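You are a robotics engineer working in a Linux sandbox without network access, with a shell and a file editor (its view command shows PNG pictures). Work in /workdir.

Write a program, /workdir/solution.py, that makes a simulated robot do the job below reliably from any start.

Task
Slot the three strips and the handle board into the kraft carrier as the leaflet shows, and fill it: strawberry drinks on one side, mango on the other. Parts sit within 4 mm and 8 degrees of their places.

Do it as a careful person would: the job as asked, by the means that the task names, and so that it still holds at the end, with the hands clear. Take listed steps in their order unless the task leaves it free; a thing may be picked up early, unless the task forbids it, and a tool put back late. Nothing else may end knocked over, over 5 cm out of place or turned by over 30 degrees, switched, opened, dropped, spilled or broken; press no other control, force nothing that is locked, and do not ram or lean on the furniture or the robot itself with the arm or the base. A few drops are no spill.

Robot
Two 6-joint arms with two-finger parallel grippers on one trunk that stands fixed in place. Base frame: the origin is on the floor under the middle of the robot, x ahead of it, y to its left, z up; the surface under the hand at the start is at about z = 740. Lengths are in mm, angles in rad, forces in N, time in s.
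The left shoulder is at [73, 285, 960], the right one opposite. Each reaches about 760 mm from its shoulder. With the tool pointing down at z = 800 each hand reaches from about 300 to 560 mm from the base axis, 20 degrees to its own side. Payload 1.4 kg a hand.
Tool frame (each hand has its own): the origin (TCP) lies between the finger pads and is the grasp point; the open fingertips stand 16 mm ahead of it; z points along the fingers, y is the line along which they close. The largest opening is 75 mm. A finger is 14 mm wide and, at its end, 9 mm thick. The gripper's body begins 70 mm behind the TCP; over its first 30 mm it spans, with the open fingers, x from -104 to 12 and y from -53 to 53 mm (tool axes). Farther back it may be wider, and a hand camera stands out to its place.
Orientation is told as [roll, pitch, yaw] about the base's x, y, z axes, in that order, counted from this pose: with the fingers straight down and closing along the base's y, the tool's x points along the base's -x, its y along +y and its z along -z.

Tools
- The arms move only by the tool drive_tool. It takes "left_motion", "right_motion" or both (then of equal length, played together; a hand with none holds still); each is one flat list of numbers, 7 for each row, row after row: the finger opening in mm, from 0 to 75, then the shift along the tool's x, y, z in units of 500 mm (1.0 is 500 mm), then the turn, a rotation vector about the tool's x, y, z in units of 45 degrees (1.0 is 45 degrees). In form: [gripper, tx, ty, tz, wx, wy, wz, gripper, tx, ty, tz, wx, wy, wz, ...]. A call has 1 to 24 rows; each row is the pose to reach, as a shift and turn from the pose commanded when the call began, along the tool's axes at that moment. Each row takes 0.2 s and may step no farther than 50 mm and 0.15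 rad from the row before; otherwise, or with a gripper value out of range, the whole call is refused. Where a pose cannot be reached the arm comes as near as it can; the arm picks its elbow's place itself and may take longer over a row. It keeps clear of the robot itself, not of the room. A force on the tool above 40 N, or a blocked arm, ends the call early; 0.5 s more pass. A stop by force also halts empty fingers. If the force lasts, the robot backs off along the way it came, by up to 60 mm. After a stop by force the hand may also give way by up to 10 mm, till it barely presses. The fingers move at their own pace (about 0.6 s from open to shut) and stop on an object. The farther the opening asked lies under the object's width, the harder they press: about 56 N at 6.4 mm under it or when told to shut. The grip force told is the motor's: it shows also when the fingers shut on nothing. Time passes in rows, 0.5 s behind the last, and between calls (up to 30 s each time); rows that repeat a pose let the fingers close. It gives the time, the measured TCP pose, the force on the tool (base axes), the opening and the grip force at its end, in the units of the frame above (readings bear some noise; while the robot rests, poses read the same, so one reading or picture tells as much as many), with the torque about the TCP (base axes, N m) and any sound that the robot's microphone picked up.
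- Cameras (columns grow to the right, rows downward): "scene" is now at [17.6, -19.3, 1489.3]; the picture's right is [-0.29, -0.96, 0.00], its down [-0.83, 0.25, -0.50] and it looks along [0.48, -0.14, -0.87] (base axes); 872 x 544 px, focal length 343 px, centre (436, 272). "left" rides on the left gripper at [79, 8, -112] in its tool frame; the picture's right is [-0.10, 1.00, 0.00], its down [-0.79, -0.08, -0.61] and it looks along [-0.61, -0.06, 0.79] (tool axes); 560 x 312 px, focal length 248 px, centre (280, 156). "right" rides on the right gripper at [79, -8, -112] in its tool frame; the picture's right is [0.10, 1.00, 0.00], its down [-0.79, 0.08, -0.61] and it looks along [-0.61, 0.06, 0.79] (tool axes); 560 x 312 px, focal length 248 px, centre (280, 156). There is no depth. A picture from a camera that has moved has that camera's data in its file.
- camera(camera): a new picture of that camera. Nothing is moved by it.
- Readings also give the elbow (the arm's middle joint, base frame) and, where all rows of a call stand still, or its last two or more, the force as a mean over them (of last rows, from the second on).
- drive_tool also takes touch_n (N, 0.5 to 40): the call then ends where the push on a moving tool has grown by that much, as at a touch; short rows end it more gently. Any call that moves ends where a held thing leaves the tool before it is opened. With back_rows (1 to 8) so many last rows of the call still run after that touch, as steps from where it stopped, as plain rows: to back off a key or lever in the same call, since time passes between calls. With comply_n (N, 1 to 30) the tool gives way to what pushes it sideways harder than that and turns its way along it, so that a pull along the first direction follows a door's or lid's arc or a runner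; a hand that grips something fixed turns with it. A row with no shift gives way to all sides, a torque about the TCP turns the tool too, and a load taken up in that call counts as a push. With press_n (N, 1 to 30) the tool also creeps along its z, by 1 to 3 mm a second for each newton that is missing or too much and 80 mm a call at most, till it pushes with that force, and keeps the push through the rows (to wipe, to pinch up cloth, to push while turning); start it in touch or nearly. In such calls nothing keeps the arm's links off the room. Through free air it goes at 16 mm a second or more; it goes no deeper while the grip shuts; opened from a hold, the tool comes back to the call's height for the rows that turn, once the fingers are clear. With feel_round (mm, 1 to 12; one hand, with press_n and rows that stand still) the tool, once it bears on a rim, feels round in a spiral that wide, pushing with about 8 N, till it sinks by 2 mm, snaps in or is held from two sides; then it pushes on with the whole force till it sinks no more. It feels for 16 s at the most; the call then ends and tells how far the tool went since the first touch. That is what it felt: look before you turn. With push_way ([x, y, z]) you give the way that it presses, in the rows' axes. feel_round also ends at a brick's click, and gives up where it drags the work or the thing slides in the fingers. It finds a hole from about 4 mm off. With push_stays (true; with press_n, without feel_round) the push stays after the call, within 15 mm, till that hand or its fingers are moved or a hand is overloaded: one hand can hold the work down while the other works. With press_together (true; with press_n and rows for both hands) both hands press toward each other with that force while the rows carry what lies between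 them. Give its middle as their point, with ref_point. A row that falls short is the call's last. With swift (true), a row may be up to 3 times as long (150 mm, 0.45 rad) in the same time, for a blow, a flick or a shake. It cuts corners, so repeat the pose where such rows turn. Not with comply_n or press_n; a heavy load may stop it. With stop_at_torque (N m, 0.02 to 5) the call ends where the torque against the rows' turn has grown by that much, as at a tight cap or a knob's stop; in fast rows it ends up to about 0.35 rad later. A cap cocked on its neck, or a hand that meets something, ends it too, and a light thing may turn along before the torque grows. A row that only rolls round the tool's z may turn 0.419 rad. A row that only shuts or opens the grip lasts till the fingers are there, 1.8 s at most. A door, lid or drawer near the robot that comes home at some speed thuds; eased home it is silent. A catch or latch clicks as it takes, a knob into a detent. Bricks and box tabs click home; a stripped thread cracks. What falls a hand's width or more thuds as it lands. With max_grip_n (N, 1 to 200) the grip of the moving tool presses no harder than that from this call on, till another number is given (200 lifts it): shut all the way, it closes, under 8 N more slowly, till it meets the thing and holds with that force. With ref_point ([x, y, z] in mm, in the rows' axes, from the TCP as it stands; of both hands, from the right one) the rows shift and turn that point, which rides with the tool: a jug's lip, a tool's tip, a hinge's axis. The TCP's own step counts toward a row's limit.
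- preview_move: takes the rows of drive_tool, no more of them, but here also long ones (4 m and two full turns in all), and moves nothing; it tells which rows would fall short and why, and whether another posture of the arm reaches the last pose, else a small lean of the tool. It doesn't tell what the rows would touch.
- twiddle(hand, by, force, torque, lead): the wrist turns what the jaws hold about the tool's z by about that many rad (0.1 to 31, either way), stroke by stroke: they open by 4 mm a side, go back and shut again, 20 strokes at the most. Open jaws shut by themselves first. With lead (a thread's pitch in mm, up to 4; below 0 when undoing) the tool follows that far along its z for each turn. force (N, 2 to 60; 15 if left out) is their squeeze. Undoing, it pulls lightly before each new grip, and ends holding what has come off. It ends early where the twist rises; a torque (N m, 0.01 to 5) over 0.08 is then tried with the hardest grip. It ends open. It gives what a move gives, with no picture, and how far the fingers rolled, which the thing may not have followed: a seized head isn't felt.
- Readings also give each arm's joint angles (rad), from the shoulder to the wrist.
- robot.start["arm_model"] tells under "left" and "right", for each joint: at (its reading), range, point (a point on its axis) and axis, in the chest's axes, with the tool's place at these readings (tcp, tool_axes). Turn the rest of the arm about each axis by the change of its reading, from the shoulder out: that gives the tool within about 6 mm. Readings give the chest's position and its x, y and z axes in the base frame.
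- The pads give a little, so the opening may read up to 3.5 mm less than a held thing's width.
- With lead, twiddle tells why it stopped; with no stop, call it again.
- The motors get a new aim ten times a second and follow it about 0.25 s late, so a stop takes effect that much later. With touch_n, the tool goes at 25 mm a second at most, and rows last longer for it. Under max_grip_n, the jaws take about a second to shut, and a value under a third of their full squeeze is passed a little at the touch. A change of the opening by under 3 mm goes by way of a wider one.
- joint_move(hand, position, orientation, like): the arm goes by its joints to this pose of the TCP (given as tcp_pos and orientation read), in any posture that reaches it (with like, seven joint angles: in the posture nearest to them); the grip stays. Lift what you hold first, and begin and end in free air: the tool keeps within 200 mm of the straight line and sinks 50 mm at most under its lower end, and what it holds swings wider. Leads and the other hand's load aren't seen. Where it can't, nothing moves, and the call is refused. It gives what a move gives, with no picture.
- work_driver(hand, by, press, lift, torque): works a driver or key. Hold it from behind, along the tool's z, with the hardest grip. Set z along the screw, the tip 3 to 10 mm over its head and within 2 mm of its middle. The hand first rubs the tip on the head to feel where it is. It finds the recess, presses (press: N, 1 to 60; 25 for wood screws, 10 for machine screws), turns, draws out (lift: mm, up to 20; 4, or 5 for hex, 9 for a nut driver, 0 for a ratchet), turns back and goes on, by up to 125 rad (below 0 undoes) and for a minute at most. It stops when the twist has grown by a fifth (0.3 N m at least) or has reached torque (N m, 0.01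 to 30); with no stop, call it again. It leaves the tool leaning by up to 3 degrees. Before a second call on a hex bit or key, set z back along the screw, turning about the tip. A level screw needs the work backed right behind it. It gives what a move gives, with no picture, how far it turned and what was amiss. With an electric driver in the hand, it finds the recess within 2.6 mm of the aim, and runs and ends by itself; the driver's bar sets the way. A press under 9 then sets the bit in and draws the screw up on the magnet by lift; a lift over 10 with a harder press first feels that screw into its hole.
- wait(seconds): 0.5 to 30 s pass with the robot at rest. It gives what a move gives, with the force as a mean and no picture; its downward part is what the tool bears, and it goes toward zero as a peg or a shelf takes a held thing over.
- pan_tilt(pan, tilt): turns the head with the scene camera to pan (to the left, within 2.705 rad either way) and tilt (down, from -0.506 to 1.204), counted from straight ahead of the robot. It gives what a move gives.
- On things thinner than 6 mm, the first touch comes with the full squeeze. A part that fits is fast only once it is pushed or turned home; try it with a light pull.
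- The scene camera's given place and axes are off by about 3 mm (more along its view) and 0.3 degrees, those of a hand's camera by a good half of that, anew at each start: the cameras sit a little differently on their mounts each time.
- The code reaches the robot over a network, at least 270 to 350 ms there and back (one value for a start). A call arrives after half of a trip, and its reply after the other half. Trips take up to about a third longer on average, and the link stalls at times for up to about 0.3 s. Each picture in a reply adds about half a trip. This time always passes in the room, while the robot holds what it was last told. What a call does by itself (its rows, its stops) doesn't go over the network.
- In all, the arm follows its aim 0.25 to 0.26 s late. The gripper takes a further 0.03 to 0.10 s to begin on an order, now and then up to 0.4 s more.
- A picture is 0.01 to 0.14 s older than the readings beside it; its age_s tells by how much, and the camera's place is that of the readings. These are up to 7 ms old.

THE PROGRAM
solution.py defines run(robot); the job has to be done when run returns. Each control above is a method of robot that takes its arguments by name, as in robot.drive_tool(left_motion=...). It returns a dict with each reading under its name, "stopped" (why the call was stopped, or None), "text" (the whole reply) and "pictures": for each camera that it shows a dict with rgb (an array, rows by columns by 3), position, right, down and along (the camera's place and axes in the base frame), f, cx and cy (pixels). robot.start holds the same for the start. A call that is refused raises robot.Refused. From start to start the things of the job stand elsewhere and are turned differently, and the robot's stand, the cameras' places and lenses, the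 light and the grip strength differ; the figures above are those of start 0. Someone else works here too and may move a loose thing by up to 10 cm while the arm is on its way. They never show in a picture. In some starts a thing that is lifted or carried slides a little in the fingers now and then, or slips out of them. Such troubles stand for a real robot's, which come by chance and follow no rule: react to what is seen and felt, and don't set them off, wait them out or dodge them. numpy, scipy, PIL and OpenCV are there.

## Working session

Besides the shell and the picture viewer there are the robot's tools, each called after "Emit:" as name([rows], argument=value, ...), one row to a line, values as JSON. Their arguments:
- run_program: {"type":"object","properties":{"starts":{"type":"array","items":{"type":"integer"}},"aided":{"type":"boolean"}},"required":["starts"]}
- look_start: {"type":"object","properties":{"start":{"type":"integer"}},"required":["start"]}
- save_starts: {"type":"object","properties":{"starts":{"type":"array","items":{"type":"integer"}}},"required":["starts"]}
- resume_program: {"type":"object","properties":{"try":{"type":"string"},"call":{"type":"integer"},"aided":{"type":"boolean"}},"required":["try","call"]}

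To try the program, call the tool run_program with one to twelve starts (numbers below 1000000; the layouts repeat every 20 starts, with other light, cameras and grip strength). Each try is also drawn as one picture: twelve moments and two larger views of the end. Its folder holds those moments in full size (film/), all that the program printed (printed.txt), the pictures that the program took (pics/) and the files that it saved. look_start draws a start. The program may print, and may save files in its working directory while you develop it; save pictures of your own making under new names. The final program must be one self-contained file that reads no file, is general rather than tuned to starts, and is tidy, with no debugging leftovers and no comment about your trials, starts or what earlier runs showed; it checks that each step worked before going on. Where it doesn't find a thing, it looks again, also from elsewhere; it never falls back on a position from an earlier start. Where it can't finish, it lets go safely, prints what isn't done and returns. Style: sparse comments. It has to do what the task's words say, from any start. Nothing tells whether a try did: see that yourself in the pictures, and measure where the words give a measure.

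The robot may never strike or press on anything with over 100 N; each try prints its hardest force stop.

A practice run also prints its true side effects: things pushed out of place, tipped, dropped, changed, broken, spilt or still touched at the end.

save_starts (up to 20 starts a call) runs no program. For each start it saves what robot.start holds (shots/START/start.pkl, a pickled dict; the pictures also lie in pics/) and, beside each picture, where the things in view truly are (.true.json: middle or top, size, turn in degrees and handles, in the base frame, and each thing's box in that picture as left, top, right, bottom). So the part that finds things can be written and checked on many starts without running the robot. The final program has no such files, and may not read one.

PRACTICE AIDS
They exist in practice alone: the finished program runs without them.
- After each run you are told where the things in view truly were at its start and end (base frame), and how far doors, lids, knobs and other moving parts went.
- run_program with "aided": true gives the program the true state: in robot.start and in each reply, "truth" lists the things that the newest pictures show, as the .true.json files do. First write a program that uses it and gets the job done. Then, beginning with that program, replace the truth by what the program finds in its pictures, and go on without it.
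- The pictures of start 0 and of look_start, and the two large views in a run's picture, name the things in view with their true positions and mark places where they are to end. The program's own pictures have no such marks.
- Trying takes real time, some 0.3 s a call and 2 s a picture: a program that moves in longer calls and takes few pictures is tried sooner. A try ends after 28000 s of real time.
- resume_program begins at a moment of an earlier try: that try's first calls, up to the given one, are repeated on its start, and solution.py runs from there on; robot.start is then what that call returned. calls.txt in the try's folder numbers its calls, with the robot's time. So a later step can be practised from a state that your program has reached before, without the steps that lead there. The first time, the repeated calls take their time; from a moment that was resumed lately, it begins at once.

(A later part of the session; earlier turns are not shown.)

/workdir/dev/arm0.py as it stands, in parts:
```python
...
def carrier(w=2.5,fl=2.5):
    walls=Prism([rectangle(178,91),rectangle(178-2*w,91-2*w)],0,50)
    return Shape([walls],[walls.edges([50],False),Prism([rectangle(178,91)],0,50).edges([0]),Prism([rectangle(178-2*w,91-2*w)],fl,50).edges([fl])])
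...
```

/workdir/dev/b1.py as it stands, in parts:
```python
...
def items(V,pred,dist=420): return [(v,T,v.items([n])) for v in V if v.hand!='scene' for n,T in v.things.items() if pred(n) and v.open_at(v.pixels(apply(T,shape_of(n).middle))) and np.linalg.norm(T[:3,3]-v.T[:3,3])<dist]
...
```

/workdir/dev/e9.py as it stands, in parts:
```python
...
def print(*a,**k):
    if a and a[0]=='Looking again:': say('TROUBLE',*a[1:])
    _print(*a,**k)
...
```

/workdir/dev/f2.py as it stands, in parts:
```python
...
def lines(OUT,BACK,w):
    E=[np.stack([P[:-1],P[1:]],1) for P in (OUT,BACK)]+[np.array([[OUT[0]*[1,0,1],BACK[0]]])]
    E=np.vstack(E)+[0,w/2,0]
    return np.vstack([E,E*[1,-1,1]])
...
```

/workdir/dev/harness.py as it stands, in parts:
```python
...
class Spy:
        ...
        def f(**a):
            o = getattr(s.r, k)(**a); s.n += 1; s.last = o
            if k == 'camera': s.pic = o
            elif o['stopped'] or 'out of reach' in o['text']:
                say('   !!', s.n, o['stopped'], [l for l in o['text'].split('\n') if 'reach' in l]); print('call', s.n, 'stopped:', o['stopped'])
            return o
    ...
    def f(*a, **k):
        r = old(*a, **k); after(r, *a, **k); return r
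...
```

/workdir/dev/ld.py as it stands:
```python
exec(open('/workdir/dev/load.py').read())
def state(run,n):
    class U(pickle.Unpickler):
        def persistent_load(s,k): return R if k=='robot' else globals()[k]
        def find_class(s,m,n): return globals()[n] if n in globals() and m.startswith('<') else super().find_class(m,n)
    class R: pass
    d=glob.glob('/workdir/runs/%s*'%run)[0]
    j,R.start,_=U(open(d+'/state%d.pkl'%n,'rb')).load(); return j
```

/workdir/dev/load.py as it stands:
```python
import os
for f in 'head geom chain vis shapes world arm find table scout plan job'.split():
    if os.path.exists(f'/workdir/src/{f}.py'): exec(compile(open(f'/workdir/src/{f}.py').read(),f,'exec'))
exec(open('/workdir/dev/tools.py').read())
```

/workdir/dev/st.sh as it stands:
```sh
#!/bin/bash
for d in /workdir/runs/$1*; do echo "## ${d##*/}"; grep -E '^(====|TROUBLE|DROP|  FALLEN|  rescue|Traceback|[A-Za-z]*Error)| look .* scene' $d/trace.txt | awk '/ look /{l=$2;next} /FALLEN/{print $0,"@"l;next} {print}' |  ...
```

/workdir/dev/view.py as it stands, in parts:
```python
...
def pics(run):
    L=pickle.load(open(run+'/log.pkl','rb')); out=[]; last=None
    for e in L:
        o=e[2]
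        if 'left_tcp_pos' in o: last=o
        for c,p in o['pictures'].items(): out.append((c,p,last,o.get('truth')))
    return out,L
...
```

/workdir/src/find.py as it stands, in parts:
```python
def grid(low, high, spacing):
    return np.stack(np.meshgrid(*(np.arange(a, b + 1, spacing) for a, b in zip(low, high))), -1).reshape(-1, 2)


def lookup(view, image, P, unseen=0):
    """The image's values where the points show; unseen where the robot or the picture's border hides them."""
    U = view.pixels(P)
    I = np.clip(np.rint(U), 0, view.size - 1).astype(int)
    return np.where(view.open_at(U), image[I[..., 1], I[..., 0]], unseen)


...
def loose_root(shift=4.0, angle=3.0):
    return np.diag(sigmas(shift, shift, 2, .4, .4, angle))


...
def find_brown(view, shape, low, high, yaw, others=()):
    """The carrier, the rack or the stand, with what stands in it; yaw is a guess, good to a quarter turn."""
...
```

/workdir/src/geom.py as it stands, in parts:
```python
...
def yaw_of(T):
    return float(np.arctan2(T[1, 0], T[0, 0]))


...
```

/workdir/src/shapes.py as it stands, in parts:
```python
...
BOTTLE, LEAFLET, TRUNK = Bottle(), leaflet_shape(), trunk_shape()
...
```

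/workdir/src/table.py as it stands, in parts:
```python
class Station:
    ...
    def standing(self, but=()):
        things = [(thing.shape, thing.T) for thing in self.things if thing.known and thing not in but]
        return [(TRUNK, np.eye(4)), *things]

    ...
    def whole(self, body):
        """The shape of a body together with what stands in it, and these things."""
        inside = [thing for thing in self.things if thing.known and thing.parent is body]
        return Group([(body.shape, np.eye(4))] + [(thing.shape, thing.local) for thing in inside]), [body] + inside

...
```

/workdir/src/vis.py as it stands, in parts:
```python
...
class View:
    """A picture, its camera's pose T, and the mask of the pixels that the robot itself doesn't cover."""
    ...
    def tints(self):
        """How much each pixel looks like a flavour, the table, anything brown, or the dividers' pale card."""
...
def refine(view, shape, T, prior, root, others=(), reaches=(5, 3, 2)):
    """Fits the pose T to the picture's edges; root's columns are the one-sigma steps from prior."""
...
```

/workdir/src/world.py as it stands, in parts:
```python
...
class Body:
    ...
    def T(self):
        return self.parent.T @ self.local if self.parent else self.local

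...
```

View /workdir/runs/046_start62/film.png

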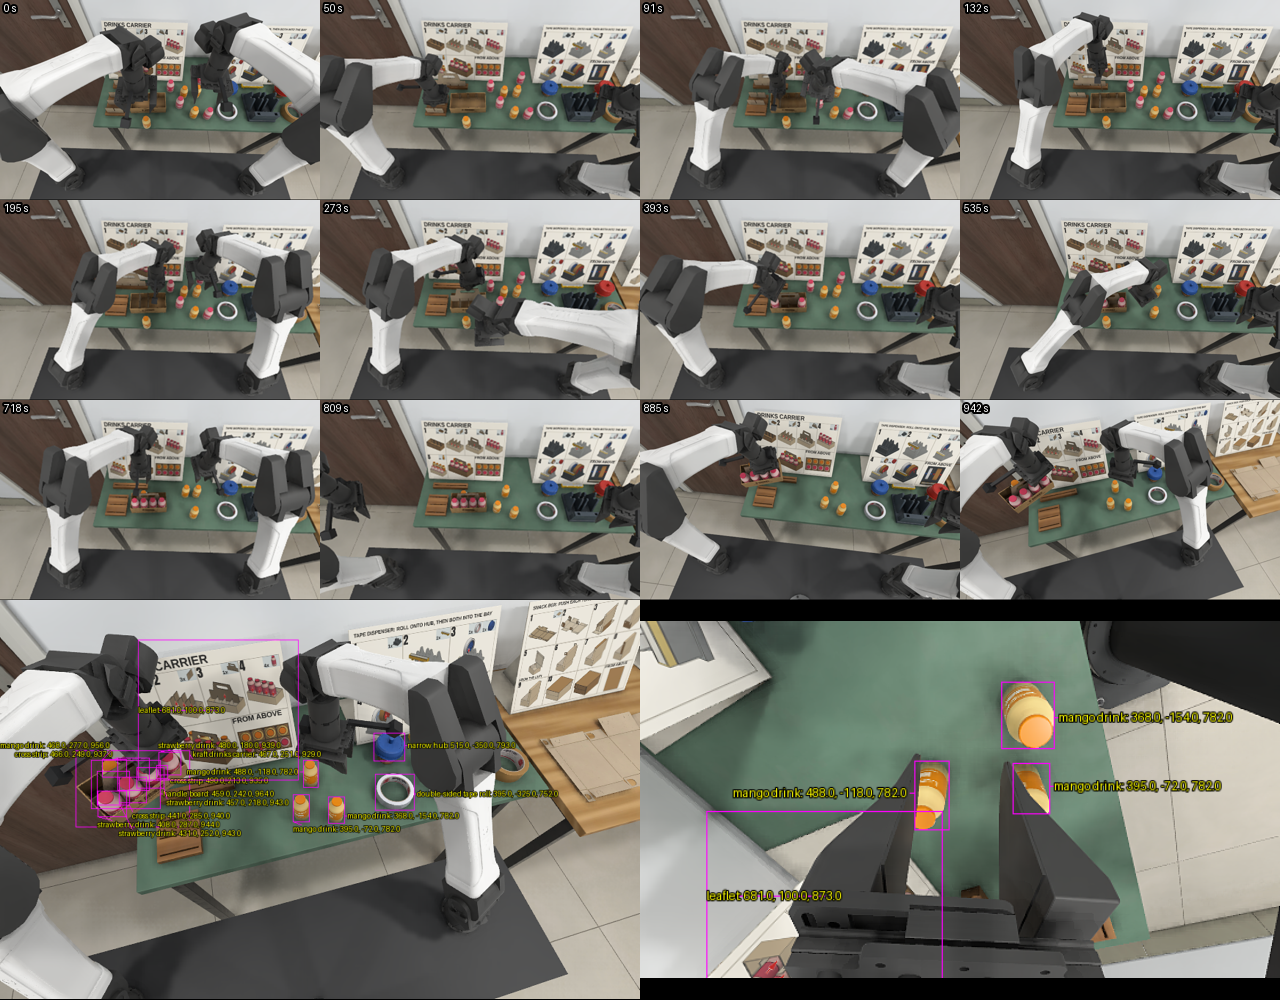

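```bash
cd /workdir; ./dev/st.sh 046; awk '/PICK m/{c++} c>=1' runs/046_start62/trace.txt | cut -c1-125 | grep -vE "^     (strip|rack|stand)" | head -150
```

```text
## 046_start62
PICK strip0 l; INSERT strip0 l; PICK strip1 l; INSERT strip1 l; SHIFT (50, -60, 0.2)
TROUBLE a thing is not where it was
STANDBY strip1 left
INSERT strip1 l; PICK strip2 l; INSERT strip2 l; PICK board l; INSERT board l; PICK s0 r; INSERT s0 r; PICK s1 l; INSERT s1 l; PICK s2 r; INSERT s2 r; TROUBLE a part slipped out of the fingers
 FALLEN BOTTLE strawberry 1 [457.1 -62.2 760.7] axis [-0.8 -0.6 0. ] 0.92/50 truth off 2 cpu 2 @62
 FALLEN BOTTLE strawberry 2 [457.8 -61.3 759.4] axis [-0.8 -0.6 0. ] 0.83/80 truth off 1 cpu 3 @62
PICK s3 r; INSERT s3 r;  rescue -4.8 left [-0.5 3.4 47.9]
PICK s2 l; ASIDE s2 left
SHIFT (-40, 70, -0.15)
 rescue 14.1 left [-1.3 9.7 87.9]
PICK s2 l; INSERT s2 l; TROUBLE a thing is not where it was
STANDBY s2 left
INSERT s2 l; PICK m0 l; INSERT m0 l; PICK m1 r; INSERT m1 r; SHIFT (20, -25, 0.05)
TROUBLE a thing is not where it was
STANDBY m1 right
 FALLEN BOTTLE mango 1 [448.1 94.8 786.3] axis [ 0. -0. 1.] 0.55/37 truth off 2 cpu 2 @102
 FALLEN BOTTLE mango 2 [449.6 97.3 785.8] axis [0. 0. 1.] 0.77/48 truth off 5 cpu 3 @102
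ASIDE m1 right
PICK s1 l; TROUBLE the part in the fingers is not as it should be
STANDBY s1 left
TROUBLE the carrier, the rack or the stand is not to be seen
STANDBY s1 left
TROUBLE the carrier, the rack or the stand is not to be seen
STANDBY s1 left
TROUBLE the carrier, the rack or the stand is not to be seen
STANDBY s1 left
TROUBLE the carrier, the rack or the stand is not to be seen
STANDBY s1 left
TROUBLE the carrier, the rack or the stand is not to be seen

## 046_start76
PICK strip0 l; INSERT strip0 l; PICK strip1 l; INSERT strip1 l; SHIFT (50, -60, 0.2)
TROUBLE a thing is not where it was
STANDBY strip1 left
 FALLEN BOTTLE mango 1 [522.5 42.5 783.4] axis [-0. -0. 1.] 0.85/62 truth off 4 cpu 2 @16
INSERT strip1 l; PICK strip2 l; INSERT strip2 l; PICK board l; INSERT board l; PICK s3 r; INSERT s3 r; PICK s1 l; INSERT s1 l; PICK s2 l; INSERT s2 l; SHIFT (-40, 70, -0.15)
TROUBLE a thing is not where it was
STANDBY s2 left
INSERT s2 l; PICK s0 l; INSERT s0 l; PICK m0 r; INSERT m0 r; PICK m2 l; INSERT m2 l; PICK m3 l; INSERT m3 l; PICK m1 r; INSERT m1 r; SHIFT (20, -25, 0.05)

==== PICK m0 left span 24.8 at [-2.3  2.1 90. ] z [ 0.2 -0.2 -1. ] y [ 0.7  0.7 -0. ]
 travel left [309.6  76.  885.3] yaw -42 tilt 14 miss 2.2
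 look 89 left call 302
     locate ok 0.65/641 [0.02 0.02 -0.03 | 0.0 0.0 0.0]
     m0 ok 0.79/76 0.79/76 [0.71 0.02 0.64 | -0.1 -0.0 0.1]
     board none 0.59/48 
     carrier ok 0.67/391 [-0.12 -1.23 -0.66 | -0.1 0.0 -0.1]
  slide left [309.9  76.  846.4] err [ 1.1 -0.1  1.9] 0.5° F [0.8, -0.5, 0.5] w 42.2
 look 90 left call 304
     m0 ok 0.78/82 0.78/82 [-0.31 -0.22 -0.22 | -0.1 0.1 -0.0]
     board none 0.58/38 
     carrier ok 0.69/328 [-0.06 -0.25 -0.23 | -0.1 -0.0 -0.1]
  slide left [309.9  76.  830.4] err [ 0.3 -0.6  0.7] 0.2° F [0.8, -0.1, 2.2] w 42.2
  jaws left 0 -> 22.9
  slide left [310.3  75.5 906. ] err [-1.1  2.1 -2.8] 0.4° F [0.1, -0.8, -1.2] w 22.9
 look 91 left call 308
     m0 ok 0.82/71 0.82/71 [-0.10 -0.45 -0.08 | -0.2 0.3 -0.0]
CHECKPOINT 308 cpu 174
==== INSERT m0 left
 travel left [454.5  94.2 963.6] yaw 3 tilt 14 miss 1.5
 look 92 left call 310
     locate ok 0.76/360 [-0.16 0.12 -0.25 | -0.0 -0.1 -0.0]
     board ok 0.89/41 0.89/41 [-0.48 0.36 0.13 | -0.1 0.0 -0.0]
     carrier ok 0.78/144 0.78/144 [0.01 -0.01 -0.44 | -0.1 0.0 0.0]
     m0 ok 0.77/71 0.80/70 [0.10 -0.11 -0.26 | 0.1 0.1 -0.0]
  slide left [448.3  93.9 915.9] err [ 0.3 -0.   0.1] 0.1° F [1.1, -0.2, -0.6] w 22.9
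   unsure 1.20
 look 93 right call 313
     locate ok 0.66/642 [0.01 0.42 -0.14 | -0.2 0.1 -0.0]
     board none 0.54/85 
     carrier ok 0.57/437 0.59/436 [0.18 -1.44 -0.09 | -0.2 0.0 0.1]
     m0 ok 0.72/54 0.77/57 [-0.81 0.45 0.72 | -0.1 -0.1 0.0]
  slide left [444.5  93.5 909.7] err [ 0.5 -0.5  0.4] 0.3° F [2.3, -1.0, -0.6] w 22.9
 look 94 left call 315
 look 95 right call 316
     board ok 0.70/112 [0.40 -0.30 0.67 | 0.1 -0.1 -0.1]
     carrier ok 0.65/291 0.69/290 [-0.00 0.01 -0.06 | -0.0 0.0 0.0]
     board none 0.52/88 
     carrier ok 0.58/436 0.60/436 [0.01 0.03 -0.04 | -0.0 0.0 -0.0]
     m0 ok 0.80/52 [0.03 0.03 0.00 | 0.0 -0.0 -0.0]
     m0 ok 0.78/49 0.80/49 [-0.09 0.06 0.32 | -0.0 -0.0 -0.0]
   off [0.27 -0.65 58.69 | -0.2 0.1 0.0]
  slide left [444.8  93.4 898.4] err [ 0.4 -0.6  1. ] 0.1° F [-0.4, 0.2, -0.1] w 22.9
   off [-0.12 -0.87 49.00 | -0.1 -0.0 -0.0]
  slide left [444.7  93.4 888.4] err [ 0.6 -1.   0.3] 0.1° F [0.6, -0.3, 0.3] w 22.9
   off [-0.23 -1.30 38.32 | -0.1 -0.0 -0.0]
  slide left [444.7  93.4 870.4] err [ 0.5 -0.2 -0.1] 0.3° F [0.2, 0.1, -0.2] w 22.9
   off [0.41 -0.75 19.95 | -0.2 -0.1 -0.3]
  slide left [444.6  93.4 849.4] err [ 0.7 -0.  -0.2] 0.2° F [-1.2, 0.4, -0.8] w 22.9
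   off [0.70 -0.58 -1.20 | -0.1 -0.2 0.2]
 look 96 right call 321
     board none 0.52/90 
     carrier ok 0.58/434 0.60/433 [0.29 0.23 -0.05 | -0.0 0.0 0.0]
     m0 ok 0.73/17 0.76/16 [0.28 -0.51 0.73 | -0.1 -0.0 0.0]
   off [1.02 -0.76 -0.47 | -0.2 -0.2 0.2]
  slide left [445.7  93.3 849.9] err [-0.3  0.3 -1.2] 0.2° F [-0.6, 0.6, -0.3] w 22.9
  jaws left 34.0 -> 33.7
  slide left [446.8  92.9 908.5] err [ 0.7 -0.1  0.5] 0.4° F [-0.5, 0.0, 0.3] w 33.7
 look 97 right call 325
     board none 0.56/87 
     carrier ok 0.57/466 0.57/467 [-0.17 -0.03 0.01 | -0.0 0.0 -0.0]
     m0 ok 0.73/28 0.76/27 [1.22 0.18 0.22 | -0.5 0.8 -0.0]
CHECKPOINT 325 cpu 189
==== PICK m1 right span 24.8 at [-4.2 -1.2 90.2] z [ 0.3  0.1 -0.9] y [-0.3  1.  -0. ]
 travel right [ 487.5 -179.5  885. ] yaw 16 tilt 21 miss 2.0
 look 98 right call 327
     locate ok 0.69/335 [0.23 0.25 0.08 | -0.1 0.1 0.0]
     m1 ok 0.81/64 [-0.76 -0.80 0.10 | -0.1 0.1 -0.0]
     m3 ok 0.83/83 [-0.07 -0.14 0.21 | -0.0 -0.0 0.0]
  slide right [ 487.4 -179.6  846. ] err [-0.6 -0.3 -0.7] 0.2° F [1.3, -0.7, 0.4] w 41.5
 look 99 right call 329
     m1 ok 0.79/91 0.79/91 [-0.34 0.25 -0.69 | -0.0 0.1 0.0]
     m3 ok 0.79/88 [0.03 0.11 -0.19 | -0.0 -0.0 0.0]
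  slide right [ 487.4 -179.6  830. ] err [0.4 0.  1.3] 0.1° F [1.8, 0.9, 0.9] w 41.5
  slide right [ 487.4 -179.6  830. ] err [ 0.2  0.4 -0.2] 0.1° F [0.2, -1.0, 0.4] w 41.5
  jaws right 0 -> 23.4
  slide right [ 487.3 -179.1  904.2] err [-2.8 -0.7 -3.5] 0.8° F [-0.8, 0.4, -0.9] w 23.4
 look 100 right call 334
     m1 ok 0.77/76 0.77/76 0.76/76 [0.14 0.76 -0.38 | 0.2 0.1 0.0]
CHECKPOINT 334 cpu 194
==== INSERT m1 right
 travel left [235. 410. 985.] yaw 23 tilt 6 miss 1.2
 travel right [458.5   8.2 946.5] yaw -10 tilt 21 miss 3.2
==== SHIFT (20, -25, 0.05)
 look 101 right call 337
     locate ok 0.45/295 [0.10 -0.53 0.30 | 0.1 0.0 -0.1]
     board FAIL 0.24/66 
     carrier FAIL 0.14/154 0.26/133 
TROUBLE a thing is not where it was
CHECKPOINT 337 cpu 196
  jaws left 34.0 -> 33.7
  jaws right 0.0 -> 23.4
==== STANDBY m1 right
 travel right [503.6 -88.3 966.9] yaw -8 tilt 20 miss 0.8
 look 102 scene call 341
     carrier ok 0.41/345 0.40/341 [0.95 0.32 -0.09 | 0.0 0.0 -1.8]
     m2 ok 0.82/71 [0.01 0.01 -0.00 | -0.0 -0.0 -0.0]
     m3 ok 0.86/69 [0.00 0.00 0.00 | -0.0 -0.0 -0.0]
     s1 ok 0.67/69 0.67/69 [0.01 -0.11 0.05 | 0.0 -0.0 0.0]
     s3 ok 0.62/70 0.62/70 [-0.35 -0.25 0.06 | 0.0 -0.0 -0.0]
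  FALLEN BOTTLE mango 1 [448.1  94.8 786.3] axis [ 0. -0.  1.] 0.55/37 truth off 2 cpu 2
 look 103 left call 344
     locate ok 0.46/469 [0.05 0.44 -0.60 | 0.0 0.1 0.1]
     s1 ok 0.70/45 [-3.04 -2.03 1.20 | -0.2 0.1 -0.3]
     s3 ok 0.66/51 [-0.48 -0.41 0.15 | -0.0 0.0 -0.0]
  FALLEN BOTTLE mango 2 [449.6  97.3 785.8] axis [0. 0. 1.] 0.77/48 truth off 5 cpu 3
     m0 ok 0.77/49 0.76/48 [-0.70 0.03 0.65 | 0.1 0.6 0.0]
CHECKPOINT 344 cpu 209
==== ASIDE m1 right
 look 104 scene call 345
 travel left [235. 410. 985.] yaw 23 tilt 6 miss 1.4
 travel right [391.6 -72.8 879.8] yaw 10 tilt 21 miss 1.0
 look 105 right call 349
     locate FAIL 0.38/573 [0.00 0.00 0.00 | 0.0 0.0 0.0]
     board FAIL 0.19/71 
     carrier FAIL 0.40/302 
     s1 FAIL 0.52/72 
     s3 FAIL 0.41/82 
     m3 ok 0.79/80 0.79/80 [0.26 0.71 0.51 | 0.1 -0.1 0.0]
     m1 ok 0.76/76 0.78/76 [0.04 0.03 0.12 | 0.0 -0.2 -0.0]
  slide right [391.7 -72.8 837.7] err [ 0.6 -0.2  1. ] 0.3° F [-0.1, -0.2, 0.0] w 23.3
  slide right [391.7 -72.8 827.7] err [0.1 0.  1.8] 0.2° F [0.6, 0.4, 3.2] w 23.3
  slide right [391.8 -72.8 829.5] err [0.  0.  0.3] 0.0° F [0.3, -1.2, 0.9] w 23.3
  jaws right 41.8 -> 42.0
  slide right [392.3 -72.3 899.6] err [1.2 0.7 1.1] 0.6° F [-0.6, -0.6, -0.7] w 42.0
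CHECKPOINT 354 cpu 224
==== PICK s1 left span 24.8 at [-0.5  3.1 90. ] z [ 0.  -0.2 -1. ] y [1.  0.2 0. ]
 travel right [ 235. -410.  985.] yaw -23 tilt 6 miss 1.3
 travel left [408.4  50.8 885.1] yaw -81 tilt 14 miss 0.8
 look 106 left call 357
     locate ok 0.52/257 [0.20 -0.18 0.16 | -0.0 -0.0 0.0]
     s1 ok 0.69/51 0.69/51 [-0.96 -1.21 2.40 | -0.2 -0.0 -0.0]
     s3 ok 0.75/47 [-0.31 0.06 0.52 | -0.0 -0.0 -0.0]
     m1 ok 0.79/39 0.79/39 [0.89 3.06 -0.44 | -0.0 -0.0 -0.0]
  slide left [408.2  50.7 846.2] err [-0.2 -0.5  1.9] 0.1° F [1.1, 0.9, 1.3] w 41.9
 look 107 left call 359
     s1 ok 0.58/48 0.63/47 [-0.75 -0.15 0.82 | -0.0 0.1 -0.0]
     s3 ok 0.77/46 [-0.28 0.09 0.32 | -0.0 -0.0 -0.1]
     m1 ok 0.78/31 [-0.07 0.06 -0.38 | 0.0 -0.0 -0.0]
  slide left [408.1  50.8 830.3] err [ 0.7 -0.4  1.2] 0.5° F [0.5, -0.5, 0.3] w 41.9
  slide left [408.1  50.8 830.3] err [0.5 0.1 0.1] 0.4° F [-1.1, 1.2, -0.2] w 41.9
  jaws left 0 -> 29.3
  slide left [408.4  50.4 907.2] err [ -4.5   3.2 -14.3] 2.2° F [0.1, 0.0, -5.5] w 28.9
  slide left [408.4  50.4 907.2] err [-1.   0.5 -1.7] 0.7° F [-0.3, -0.6, -4.7] w 28.9
 look 108 left call 365
     s1 FAIL 0.31/80 0.41/75 
     s1 FAIL 0.31/80 0.44/77 
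TROUBLE the part in the fingers is not as it should be
CHECKPOINT 365 cpu 228
  jaws left 0.0 -> 28.8
```

```bash
cd /workdir && cat dev/ov2.py; python dev/ov2.py 3 046:62:102 2>&1 | tail -3; cat > dev/t5.py <<'E'
exec(open('/workdir/dev/ld.py').read())
import time
np.set_printoptions(suppress=True,precision=1,linewidth=220)
P=pickle.load(open('/workdir/runs/046_start62/pics.pkl','rb'))
j=state('046_start62',337); j0=state('046_start62',334); e=P[102]
v=View(dict(e['pic'],rgb=cv2.imdecode(e['pic']['rgb'],1)),j.head); v.free=np.unpackbits(e['free']).reshape(v.free.shape)
body=j.carrier; shape,parts=j.whole(body); others=[o for o in j.standing(parts) if o[0] is not BOTTLE]
show=lambda f: print(f.T[:3,3],'%.1f'%np.degrees(yaw_of(f.T)),'score %.1f share %.2f/%d'%(f.score,f.share,f.count))
print('true',j0.carrier.T[:3,3],np.degrees(yaw_of(j0.carrier.T)))
show(refine(v,shape,j0.carrier.T,j0.carrier.T,loose_root(),others,(3,2)))
show(refine(v,shape,body.T,body.T,loose_root(),others,(3,2)))
there=body.T[:2,3]
show(find_brown(v,shape,there-130,there+130,yaw_of(body.T),others))
width = np.abs(shape.lines[..., :2]).max((0, 1)).min() * .6
around = np.c_[grid((-width, -width), (width, width), width), np.full(9, 18)]
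print(lookup(v,v.tints['brown'],j0.carrier.T[:3,3]+around))
E
python dev/t5.py
```

```text
exec(open('/workdir/dev/load.py').read())
sc=float(sys.argv[1]); ims=[]; cache={}
for a in sys.argv[2:]:
    run,st,i=a.split(':'); k='runs/%03d_start%s'%(int(run),st); P=cache.get(k) or cache.setdefault(k,pics('/workdir/'+k))
    v=view_of(P[int(i.rstrip('r'))]); im=overlay(v,[] if a.endswith('r') else v.items(),sc*560/v.size[0] if v.hand=='scene' else sc,1.4,not a.endswith('r')); cv2.putText(im,a,(5,25),0,.8,(255,255,0),2); ims.append(im)
mont(ims,'/workdir/tmp/a.png',2 if len(ims)>1 and sc<2.2 else 1,1)
true [426.3  70.8 739.9] -86.53474639004111
[426.   70.5 740.4] -86.7 score 161.1 share 0.76/349
[446.7  42.6 740.3] -80.6 score -19.8 share 0.24/340
[419.6 158.3 738.6] -83.3 score 39.7 share 0.42/340
[1.  0.1 0.  1.  0.9 1.  0.5 0.  0. ]
```

```bash
cd /workdir && python - <<'E'
import glob,re,collections,numpy as np
S=collections.defaultdict(list)
for d in sorted(glob.glob('runs/0[234]*/trace.txt')):
    scene=False
    for l in open(d):
        if l.startswith(' look'): scene='scene' in l
        m=re.match(r'\s+(carrier|rack|stand) (ok|none|FAIL) (.*)',l)
        if m and scene:
            s=re.findall(r'(\d\.\d\d)/(\d+)',m[3]); S[m[1]].append((float(s[-1][0]),int(s[-1][1]),m[2],d[5:16]))
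for k,v in S.items():
    v.sort(); print(k,len(v),v[:10],np.percentile([a[0] for a in v],[5,25,50]))
E
```

```text
carrier 265 [(0.22, 183, 'FAIL', '046_start62'), (0.32, 84, 'none', '046_start62'), (0.32, 91, 'none', '046_start62'), (0.33, 132, 'none', '046_start62'), (0.36, 68, 'none', '036_start39'), (0.39, 115, 'none', '046_start62'), (0.4, 341, 'ok', '046_start62'), (0.49, 135, 'ok', '033_start34'), (0.62, 159, 'ok', '041_start53'), (0.63, 149, 'ok', '045_start61')] [0.65 0.71 0.75]
rack 259 [(0.62, 82, 'ok', '032_start31'), (0.62, 117, 'ok', '041_start58'), (0.63, 93, 'ok', '045_start61'), (0.64, 93, 'ok', '044_start61'), (0.64, 112, 'ok', '040_start48'), (0.64, 123, 'ok', '041_start60'), (0.65, 45, 'ok', '045_start61'), (0.65, 48, 'ok', '045_start61'), (0.65, 75, 'ok', '028_start27'), (0.65, 78, 'ok', '028_start27')] [0.669 0.72  0.78 ]
stand 250 [(0.0, 0, 'none', '044_start61'), (0.34, 24, 'none', '044_start61'), (0.36, 29, 'ok', '044_start61'), (0.52, 69, 'ok', '041_start59'), (0.52, 76, 'ok', '040_start51'), (0.53, 98, 'ok', '041_start54'), (0.54, 89, 'ok', '040_start48'), (0.54, 98, 'ok', '041_start58'), (0.55, 68, 'ok', '041_start59'), (0.55, 68, 'ok', '041_start59')] [0.5745 0.67   0.83  ]
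```

```bash
cd /workdir && cat dev/cfg.py && wc -l src/*.py && cat src/find.py
```

```text
DROP.update(p=0); MOST=7
SHORTS=np.array([16.])
SHIFT={'strip1':(50,-60,.2),'s2':(-40,70,-.15),'m1':(20,-25,.05)}
def _shift(j,a):
    s=SHIFT.pop(name(j,a.load),None)
    if s: say('==== SHIFT',s); T=j.carrier.local; j.carrier.local=pose((s[0],s[1],0))@T@spun(s[2])
def _shift_after(r,j,a,goal):
    if a.load and D.phase=='travel': _shift(j,a)
spy(Station,'travel',_shift_after)
before(Station,'stand_by',lambda j,a,b: say('==== STANDBY',name(j,a.load),a.hand))
   176 src/arm.py
    56 src/chain.py
   349 src/find.py
    63 src/geom.py
    28 src/head.py
   319 src/job.py
   271 src/plan.py
   235 src/scout.py
   202 src/shapes.py
   270 src/table.py
   255 src/vis.py
    84 src/world.py
  2308 total


def grid(low, high, spacing):
    return np.stack(np.meshgrid(*(np.arange(a, b + 1, spacing) for a, b in zip(low, high))), -1).reshape(-1, 2)


def lookup(view, image, P, unseen=0):
    """The image's values where the points show; unseen where the robot or the picture's border hides them."""
    U = view.pixels(P)
    I = np.clip(np.rint(U), 0, view.size - 1).astype(int)
    return np.where(view.open_at(U), image[I[..., 1], I[..., 0]], unseen)


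def on_table(spots, height=0.0):
    return np.c_[spots, np.full(len(spots), TABLE + height)]


def loose_root(shift=4.0, angle=3.0):
    return np.diag(sigmas(shift, shift, 2, .4, .4, angle))


def edge_values(view, maps, C, H):
    """For marks with middles C and half spans H in the camera's frame: the maps' values there, and their sizes."""
    U = C[..., :2] / np.maximum(C[..., 2:], 1)
    t = H[..., :2] - U * H[..., 2:]
    kind = np.rint(np.arctan2(t[..., 0], -t[..., 1]) / np.pi * 12).astype(int) % 12
    I = np.clip(np.rint(U * view.f + view.c), 0, view.size - 1).astype(int)
    return maps[kind, I[..., 1], I[..., 0]] * ((I > 0) & (I < view.size - 1)).all(-1), np.hypot(t[..., 0], t[..., 1])


def outline(shape, eye):
    """Marks on those edges of the shape that are seen from the eye."""
    edges = shape.edges(eye)
    mid, half = pieces(edges, np.linalg.norm(edges[:, 1] - edges[:, 0], axis=1) / shape.radius * 5)
    seen = ~shape.hides(eye, mid)
    return mid[seen], half[seen]


def sweep(view, shape, spots, yaws, others=(), tries=6):
    """Tries a shape standing at every spot and heading; returns the best fits, the best first."""
    if not len(spots):
        return []
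    maps, back, scores = view.slopes * view.free, inverse(view.T), []
    for yaw in yaws:
        T = flat(*spots.mean(0), yaw)
        mid, half = (P @ (back @ T)[:3, :3].T for P in outline(shape, apply(inverse(T), view.T[:3, 3])))
        C = (apply(back, on_table(spots))[:, None] + mid).astype(np.float32)
        scores.append(edge_values(view, maps, C, half)[0].mean(1))
    scores, fits = np.array(scores), []
    for _ in range(tries):
        k, i = np.unravel_index(scores.argmax(), scores.shape)
        alike, near = np.abs(wrap(yaws - yaws[k], np.pi)) < .15, np.linalg.norm(spots - spots[i], axis=1)
        scores[np.ix_(alike, near < shape.radius / 8)] = -1
        T = flat(*spots[i], yaws[k])
        fits.append(refine(view, shape, T, T, loose_root(), others, (4, 3, 2)))
    return sorted(fits, key=lambda fit: -fit.score)


def table_top(view):
    """The mask of the table top, with what stands on it."""
    green = cv2.morphologyEx((view.tints['table'] > .5).astype(np.uint8), cv2.MORPH_OPEN, np.ones((5, 5)))
    return cv2.fillConvexPoly(green, cv2.convexHull(cv2.findNonZero(green)), 1) if green.any() else green


def open_spots(view, low, high, spacing, others):
    """Spots on the table top that no leaflet hides and no other thing stands on."""
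    spots = grid(low, high, spacing)
    spots = spots[lookup(view, table_top(view), on_table(spots)) > 0]
    spots = spots[~hidden(view.T[:3, 3], on_table(spots, 30), [other for other in others if other[0] is LEAFLET])]
    for shape, T in others:
        if len(shape.slabs):
            spots = spots[gap(shape, T, on_table(spots, 10)) > 10]
    return spots


def find_brown(view, shape, low, high, yaw, others=()):
    """The carrier, the rack or the stand, with what stands in it; yaw is a guess, good to a quarter turn."""
    spots, brown = open_spots(view, low, high, 4.0, others), view.tints['brown']
    width = np.abs(shape.lines[..., :2]).max((0, 1)).min() * .6
    around = np.c_[grid((-width, -width), (width, width), width), np.full(9, 18)]
    spots = spots[lookup(view, brown, on_table(spots)[:, None] + around).mean(1) > .7]
    fits = sweep(view, shape, spots, yaw + np.radians(np.arange(-90, 90, 3.0)), others)
    return fits[0] if fits else Fit(np.eye(4))


def find_leaflets(view):
    """The job's leaflet, and the next one to its right."""
    yaws, found = np.radians(np.arange(-96, -83, 1.0)), []
    spots = grid((400, -300), (720, 300), 4.0)
    green, along = view.tints['table'], np.linspace(-200, 200, 15)[:, None] * Y
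    for _ in range(2):
        foot = on_table(spots)[:, None] + along
        fits = sweep(view, LEAFLET, spots[lookup(view, green, foot + (22, 0, 25)).mean(1) < .05], yaws, tries=6)
        if not fits or fits[0].share < .4:
            break
        found.append(fits[0])
        spots = fits[0].T[:2, 3] + grid((-40, -620), (40, -470), 4.0)
    return found


CAP_TOP = np.array([(0, 0, 84), (7, 0, 84), (-7, 0, 84), (0, 7, 84), (0, -7, 84)], float)


def capped(view, flavour, T, others=()):
    """How much of the cap of a bottle at T has its colour, or is hidden by the others."""
    P = apply(T, CAP_TOP)
    return np.maximum(lookup(view, view.tints[flavour], P), hidden(view.T[:3, 3], P, others)).mean()


def find_bottles(view, others):
    """Standing bottles, as (flavour, fit), the surest first."""
    spots, colours, found = open_spots(view, NEAR, FAR, 2.5, others), view.tints, []
    if not len(spots):
        return []
    base = on_table(spots)
    toward = unit((view.T[:3, 3] - base) * (1, 1, 0))
    for flavour in FLAVOURS:
        cap = lookup(view, colours[flavour], base[:, None] + CAP_TOP).mean(1)
        shoulder = lookup(view, colours[flavour], base + 17.5 * toward + Z * 63)
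        label = lookup(view, cv2.blur(colours[flavour], (3, 3)), base + 19 * toward + Z * 46)
        score = cap - .3 * shoulder + .2 * label - (cap < .6)
        for _ in range(24):
            i = score.argmax()
            if score[i] < .5:
                break
            score[np.linalg.norm(spots - spots[i], axis=1) < 12] = -1
            T = flat(*spots[i], 0)
            fit = refine(view, BOTTLE, T, T, loose_root(3, .01), others, (3, 2))
            if capped(view, flavour, fit.T) > .6:
                found.append((flavour, fit))
    single = []
    for flavour, fit in sorted(found, key=lambda f: -f[1].score):
        if all(np.linalg.norm(fit.T[:2, 3] - other.T[:2, 3]) > 33 for _, other in single):
            single.append((flavour, fit))
    return single


def silhouettes(view, things):
    """The mask of the pixels that the things cover."""
    mask = np.zeros_like(view.free)
    for shape, T in things:
        if shape is not TRUNK and apply(inverse(view.T) @ T, shape.skin)[:, 2].min() > 15:
            cv2.fillConvexPoly(mask, cv2.convexHull(np.rint(view.pixels(apply(T, shape.skin))).astype(np.int32)), 1)
    return mask


class Clutter:
    """Where the table ends and where it holds something other than the known things, by a picture from the head."""
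    LOW, HIGH, PITCH = np.array([170, -700]), np.array([720, 450]), 5

    def __init__(self, view, things):
        spots, top = on_table(grid(self.LOW, self.HIGH, self.PITCH)), table_top(view)
        as_map = lambda values: values.reshape((self.HIGH - self.LOW)[::-1] // self.PITCH + 1).astype(np.uint8)
        foreign = top * (view.tints['table'] < .15) * (1 - silhouettes(view, things))
        foreign = as_map(lookup(view, foreign, spots, 1) * ~hidden(view.T[:3, 3], spots, things[:1]))
        free = 1 - cv2.morphologyEx(foreign, cv2.MORPH_OPEN, np.ones((3, 3)))
        firm = np.maximum.accumulate(as_map(lookup(view, top, spots)), 1)
        self.to_clutter, self.to_edge = (cv2.distanceTransform(m, cv2.DIST_L2, 5) * self.PITCH for m in (free, firm))

    def cells(self, P):
        return tuple(np.rint((np.clip(P[:, :2], self.LOW, self.HIGH) - self.LOW) / self.PITCH).astype(int).T[::-1])

    def gap(self, P):
        return np.hypot(self.to_clutter[self.cells(P)], np.maximum(P[:, 2] - CLUTTER, 0))

    def inland(self, P):
        """How far the points are from an edge that a thing could fall over."""
        return self.to_edge[self.cells(P)]


def depths(view, things):
    """For each pixel, how far away the nearest of the things is, and whether that is a card."""
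    far, card = np.full(view.free.shape, 1e4, np.float32), np.zeros_like(view.free)
    for shape, T in things:
        rows, columns = np.nonzero(silhouettes(view, [(shape, T)]))
        eye, rays = apply(inverse(T), view.T[:3, 3]), view.rays(np.c_[columns, rows]) @ T[:3, :3] + 1e-9
        for box in shape.slabs:
            half = box[3:6] + box[6] * np.array([.8, .8, 0])
            ends = (box[:3] - eye + np.array([[-half], [half]])) / rays
            enter = ends.min(0).max(1)
            hit = enter < np.minimum(ends.max(0).min(1), far[rows, columns])
            far[rows[hit], columns[hit]], card[rows[hit], columns[hit]] = enter[hit], shape in (STRIP, BOARD)
    return far, card


class Traces:
    """The edges and colours in a picture that could come from a missing part rather than from the other things."""

    def __init__(self, view, shape, tint, others):
        self.view = view = view.halved() if view.T[2, 3] < TABLE + 450 else view
        self.shape, self.others, self.marks = shape, others, outline(shape, shape.middle + Y * 400)
        known = np.zeros(view.free.shape, np.float32)
        for k, (other, T) in enumerate(others):
            mid, half = view.marks(other, T, others[:k] + others[k + 1:])
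            ends = view.pixels(apply(T, np.stack([mid - 1.25 * half, mid + 1.25 * half], 1)))
            cv2.polylines(known, list(np.rint(ends).astype(np.int32)), False, 1, 2)
        self.edges = view.slopes * view.free * (1 - .7 * known)
        self.tinted = view.tints[tint] * view.free

    def in_reach(self, P):
        leaflets = [other for other in self.others if other[0] is LEAFLET]
        return ((P[:, :2] > NEAR) & (P[:, :2] < FAR)).all(1) & ~hidden(self.view.T[:3, 3], P, leaflets)

    def scattered(self, count, random, propped):
        """Random middles and turns, flat on the table or propped; each middle is on the ray of a tinted pixel."""
        view, shape, U = self.view, self.shape, np.argwhere(self.tinted > .25)[:, ::-1]
        weights = self.in_reach(view.on_level(U, TABLE + 20)) * self.tinted[U[:, 1], U[:, 0]].astype(float) ** 2
        if not weights.any():
            return None
        U = random.choice(U, count, p=weights / weights.sum()) + random.normal(0, 1.2, (count, 2))
        sometimes = lambda share, low, high: random.uniform(low, high, count) * (random.random(count) < share) * propped
        on_edge = random.integers(4, size=count) * np.pi / 2 + sometimes(.4, -.8, .8)
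        R = Rotation.from_euler('ZXZ', np.c_[random.uniform(0, 2 * np.pi, count), sometimes(.85, -1.6, 1.6), on_edge])
        R = R.as_matrix() @ turn(X * np.pi / 2)
        return view.on_level(U, TABLE + shape.depth(R) + R[:, 2] @ shape.middle + sometimes(.6, 0, 60)), R

    def contour(self, middles, R):
        """How much of the part's outline the picture shows, for each of these poses."""
        view, (mid, half) = self.view, self.marks
        turned = (R.transpose(0, 2, 1) @ view.T[:3, :3]).astype(np.float32)
        C = apply(inverse(view.T), middles).astype(np.float32)[:, None]
        C = C + (mid - self.shape.middle).astype(np.float32) @ turned
        values, sizes = edge_values(view, self.edges, C, half.astype(np.float32) @ turned)
        return (values * sizes).sum(1)


class BottleTraces(Traces):
    def __init__(self, view, shape, tint, others):
        super().__init__(view, shape, tint, others)
        self.tinted *= 1 - .5 * silhouettes(self.view, [other for other in others if other[0] is BOTTLE])
        self.pale = (1 - self.view.tints[tint]) * (1 - self.view.tints['table'])

    def facing(self, middles, R):
        """The turns with y toward the camera, and how squarely each shows its side."""
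        x = np.cross(unit(self.view.T[:3, 3] - middles), R[:, :, 2])
        return np.stack([unit(x), np.cross(R[:, :, 2], unit(x)), R[:, :, 2]], 2), np.linalg.norm(x, axis=1)

    def colour(self, middles, R):
        R = self.facing(middles, R)[0].transpose(0, 2, 1)
        mean = lambda image, P: lookup(self.view, image, middles[:, None] + (np.array(P) - BOTTLE.middle) @ R).mean(1)
        tinted = mean(self.tinted, [(0, 19, 25), (0, 19, 50), (-13, 13, 38), (13, 13, 38), (0, 11, 82)])
        return tinted * (.3 + mean(self.pale, [(-9, 16, 9), (9, 16, 9), (-7, 15, 64), (7, 15, 64)]))

    def likeness(self, middles, R):
        turned, side = self.facing(middles, R)
        return self.contour(middles, turned) * side * (.2 + self.colour(middles, R))


class CardTraces(Traces):
    def __init__(self, view, shape, tint, others):
        super().__init__(view, shape, tint, others)
        view, self.face = self.view, shape.face - shape.middle
        self.far, cards = depths(view, others)
        ground = view.on_level(grid((0, 0), view.size - 1, 1), TABLE + 20)
        plain = self.in_reach(ground).reshape(cards.shape) * table_top(view) * (1 - cv2.dilate(cards, np.ones((3, 3))))
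        self.evidence = cv2.GaussianBlur(self.tinted * (1.1 + .9 * plain) - view.free, (0, 0), .6).astype(np.float32)
        self.tinted = cv2.blur(self.tinted * plain, (5, 5))

    def colour(self, middles, R):
        """The card's colour under the visible part of its face, summed over the solid angle that this takes up."""
        P = middles[:, None] + self.face @ R.transpose(0, 2, 1)
        away, U = P - self.view.T[:3, 3], np.rint(self.view.pixels(P))
        distance, I = np.linalg.norm(away, axis=2), np.clip(U, 0, self.view.size - 1).astype(int)
        seen = (I == U).all(2) & (distance < self.far[I[..., 1], I[..., 0]] + 3)
        size = (np.abs(away @ R[:, :, 1:2])[..., 0] / distance + .05) * ((self.view.T[2, 3] - TABLE) / distance) ** 2
        return (self.evidence[I[..., 1], I[..., 0]] * seen * size).mean(1)

    def likeness(self, middles, R):
        return self.colour(middles, R) + .25 * self.contour(middles, R) / self.shape.radius


def unrest(shape, others, middles, R):
    """By how many mm each pose cuts into the table or a thing, or is off the table with nothing to lean on."""
    balls = shape.balls[::1 if shape is BOTTLE else 2]
    P = (middles[:, None] + (balls[:, :3] - shape.middle) @ R.transpose(0, 2, 1)).reshape(-1, 3)
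    room = np.full(len(P), 30.0)
    for other, T in others:
        near = np.abs(apply(inverse(T), P) - other.box[0]) < other.box[1] + 30
        near = near[:, 0] & near[:, 1] & near[:, 2]
        room[near] = np.minimum(room[near], gap(other, T, P[near]))
    room = room.reshape(len(middles), -1)
    inside, room = 1.5 * np.maximum((room == 0).sum(1) - 4, 0), room.min(1) - balls[0, 3]
    height = middles[:, 2] - R[:, 2] @ shape.middle - shape.depth(R) - TABLE
    slant = 30 * (np.abs(R[:, 2, 2]) if shape is BOTTLE else np.hypot(R[:, 0, 1], R[:, 1, 1]))
    loose = np.minimum(np.abs(height) + slant, room)
    return np.maximum(-height - 2, 0) + np.maximum(-room - 5, 0) + inside + np.maximum(loose - 4, 0)


def likely_poses(traces, random):
    """Poses of the missing part over the table top that suit the pictures, each from another hill of the score."""
    shape, others, overview, found = traces[0].shape, traces[0].others, traces[0].view, []
    top = table_top(overview)

    def score(p, R):
        there = lookup(overview, top, on_table(p[:, :2]), 1) * traces[0].in_reach(p)
        return there * sum(each.likeness(p, R) for each in traces) * np.exp(-.04 * unrest(shape, others, p, R))

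    for each in traces:
        for p, R in filter(None, [each.scattered(30000 if shape is BOTTLE else 8000, random, k > 0) for k in range(3)]):
            keep = np.argsort(-each.colour(p, R))[:len(p) // 6]
            keep = keep[np.argsort(-each.likeness(p[keep], R[keep]))[:2000]]
            keep = keep[np.argsort(-score(p[keep], R[keep]))[:30 if shape is BOTTLE else 12]]
            found += zip(p[keep], R[keep])
    if not found:
        return []
    p, R = map(np.array, zip(*found))
    for sigma in np.geomspace(3.5, .8, 7) if shape is BOTTLE else np.geomspace(6, .8, 14):
        steps = random.normal(0, sigma, (len(p), 30, 6)) * (np.arange(30) > 0)[:, None]
        p = (p[:, None] + steps[..., :3]).reshape(-1, 3)
        R = (turn(steps[..., 3:].reshape(-1, 3) / shape.radius).reshape(-1, 30, 3, 3) @ R[:, None]).reshape(-1, 3, 3)
        values = score(p, R)
        best = values.reshape(-1, 30).argmax(1) + np.arange(0, len(p), 30)
        p, R, values = p[best], R[best], values[best]
    poses = []
    while len(poses) < 12 and values.max() > 0:
        i = values.argmax()
        poses.append(pose(p[i] - R[i] @ shape.middle, R[i]))
        values[(np.linalg.norm(p - p[i], axis=1) < 12) & (R[:, :, 2] @ R[i, :, 2] > .92)] = 0
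    return poses


def find_fallen(views, shape, tint, others, guesses, random):
    """A part in whatever pose suits all the views best; returns its fit to the last of them."""
    root = carry(pose(-shape.middle)) * sigmas(1.5, 1.5, 1.5, 2, 2, 2)
    tints = [cv2.dilate(view.tints[tint], np.ones((5, 5))) for view in views]
    traces = [(BottleTraces if shape is BOTTLE else CardTraces)(view, shape, tint, others) for view in views]

    def judged(T):
        total = 0
        for view in views:
            fit = refine(view, shape, T, T, root, others, (3, 2))
            T, total = fit.T, total + fit.score * (fit.count > 0)
        middle, R = apply(T, [shape.middle]), T[None, :3, :3]
        if shape is BOTTLE:
            spot = apply(T, CAP_TOP) if T[2, 2] > .9 else middle
            tinted = max(lookup(view, image, spot).mean() for view, image in zip(views, tints)) >= .6
        else:
            colour = sum(each.colour(middle, R)[0] for each in traces)
            tinted, total = colour > .08 * (len(views) > 1), total + 60 * colour
        strain = unrest(shape, others, middle, R)[0]
        if not tinted or strain > (9 if len(views) > 1 else 20):
            return -1e3, Fit(T)
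        return total - strain - .12 * (T[2, 3] - shape.depth(R)[0] - TABLE), fit

    poses = [*guesses, *likely_poses(traces[:1] + traces[1:][-2:], random)]
    results = sorted(map(judged, poses), key=lambda result: -result[0])[:3]
    reverse = pose(shape.middle, turn(Y * np.pi)) @ pose(-shape.middle)
    results += [judged(T) for _, fit in results for T in (fit.T, fit.T @ reverse)]
    return max(results, key=lambda result: result[0], default=(0, Fit(np.eye(4))))[1]
```

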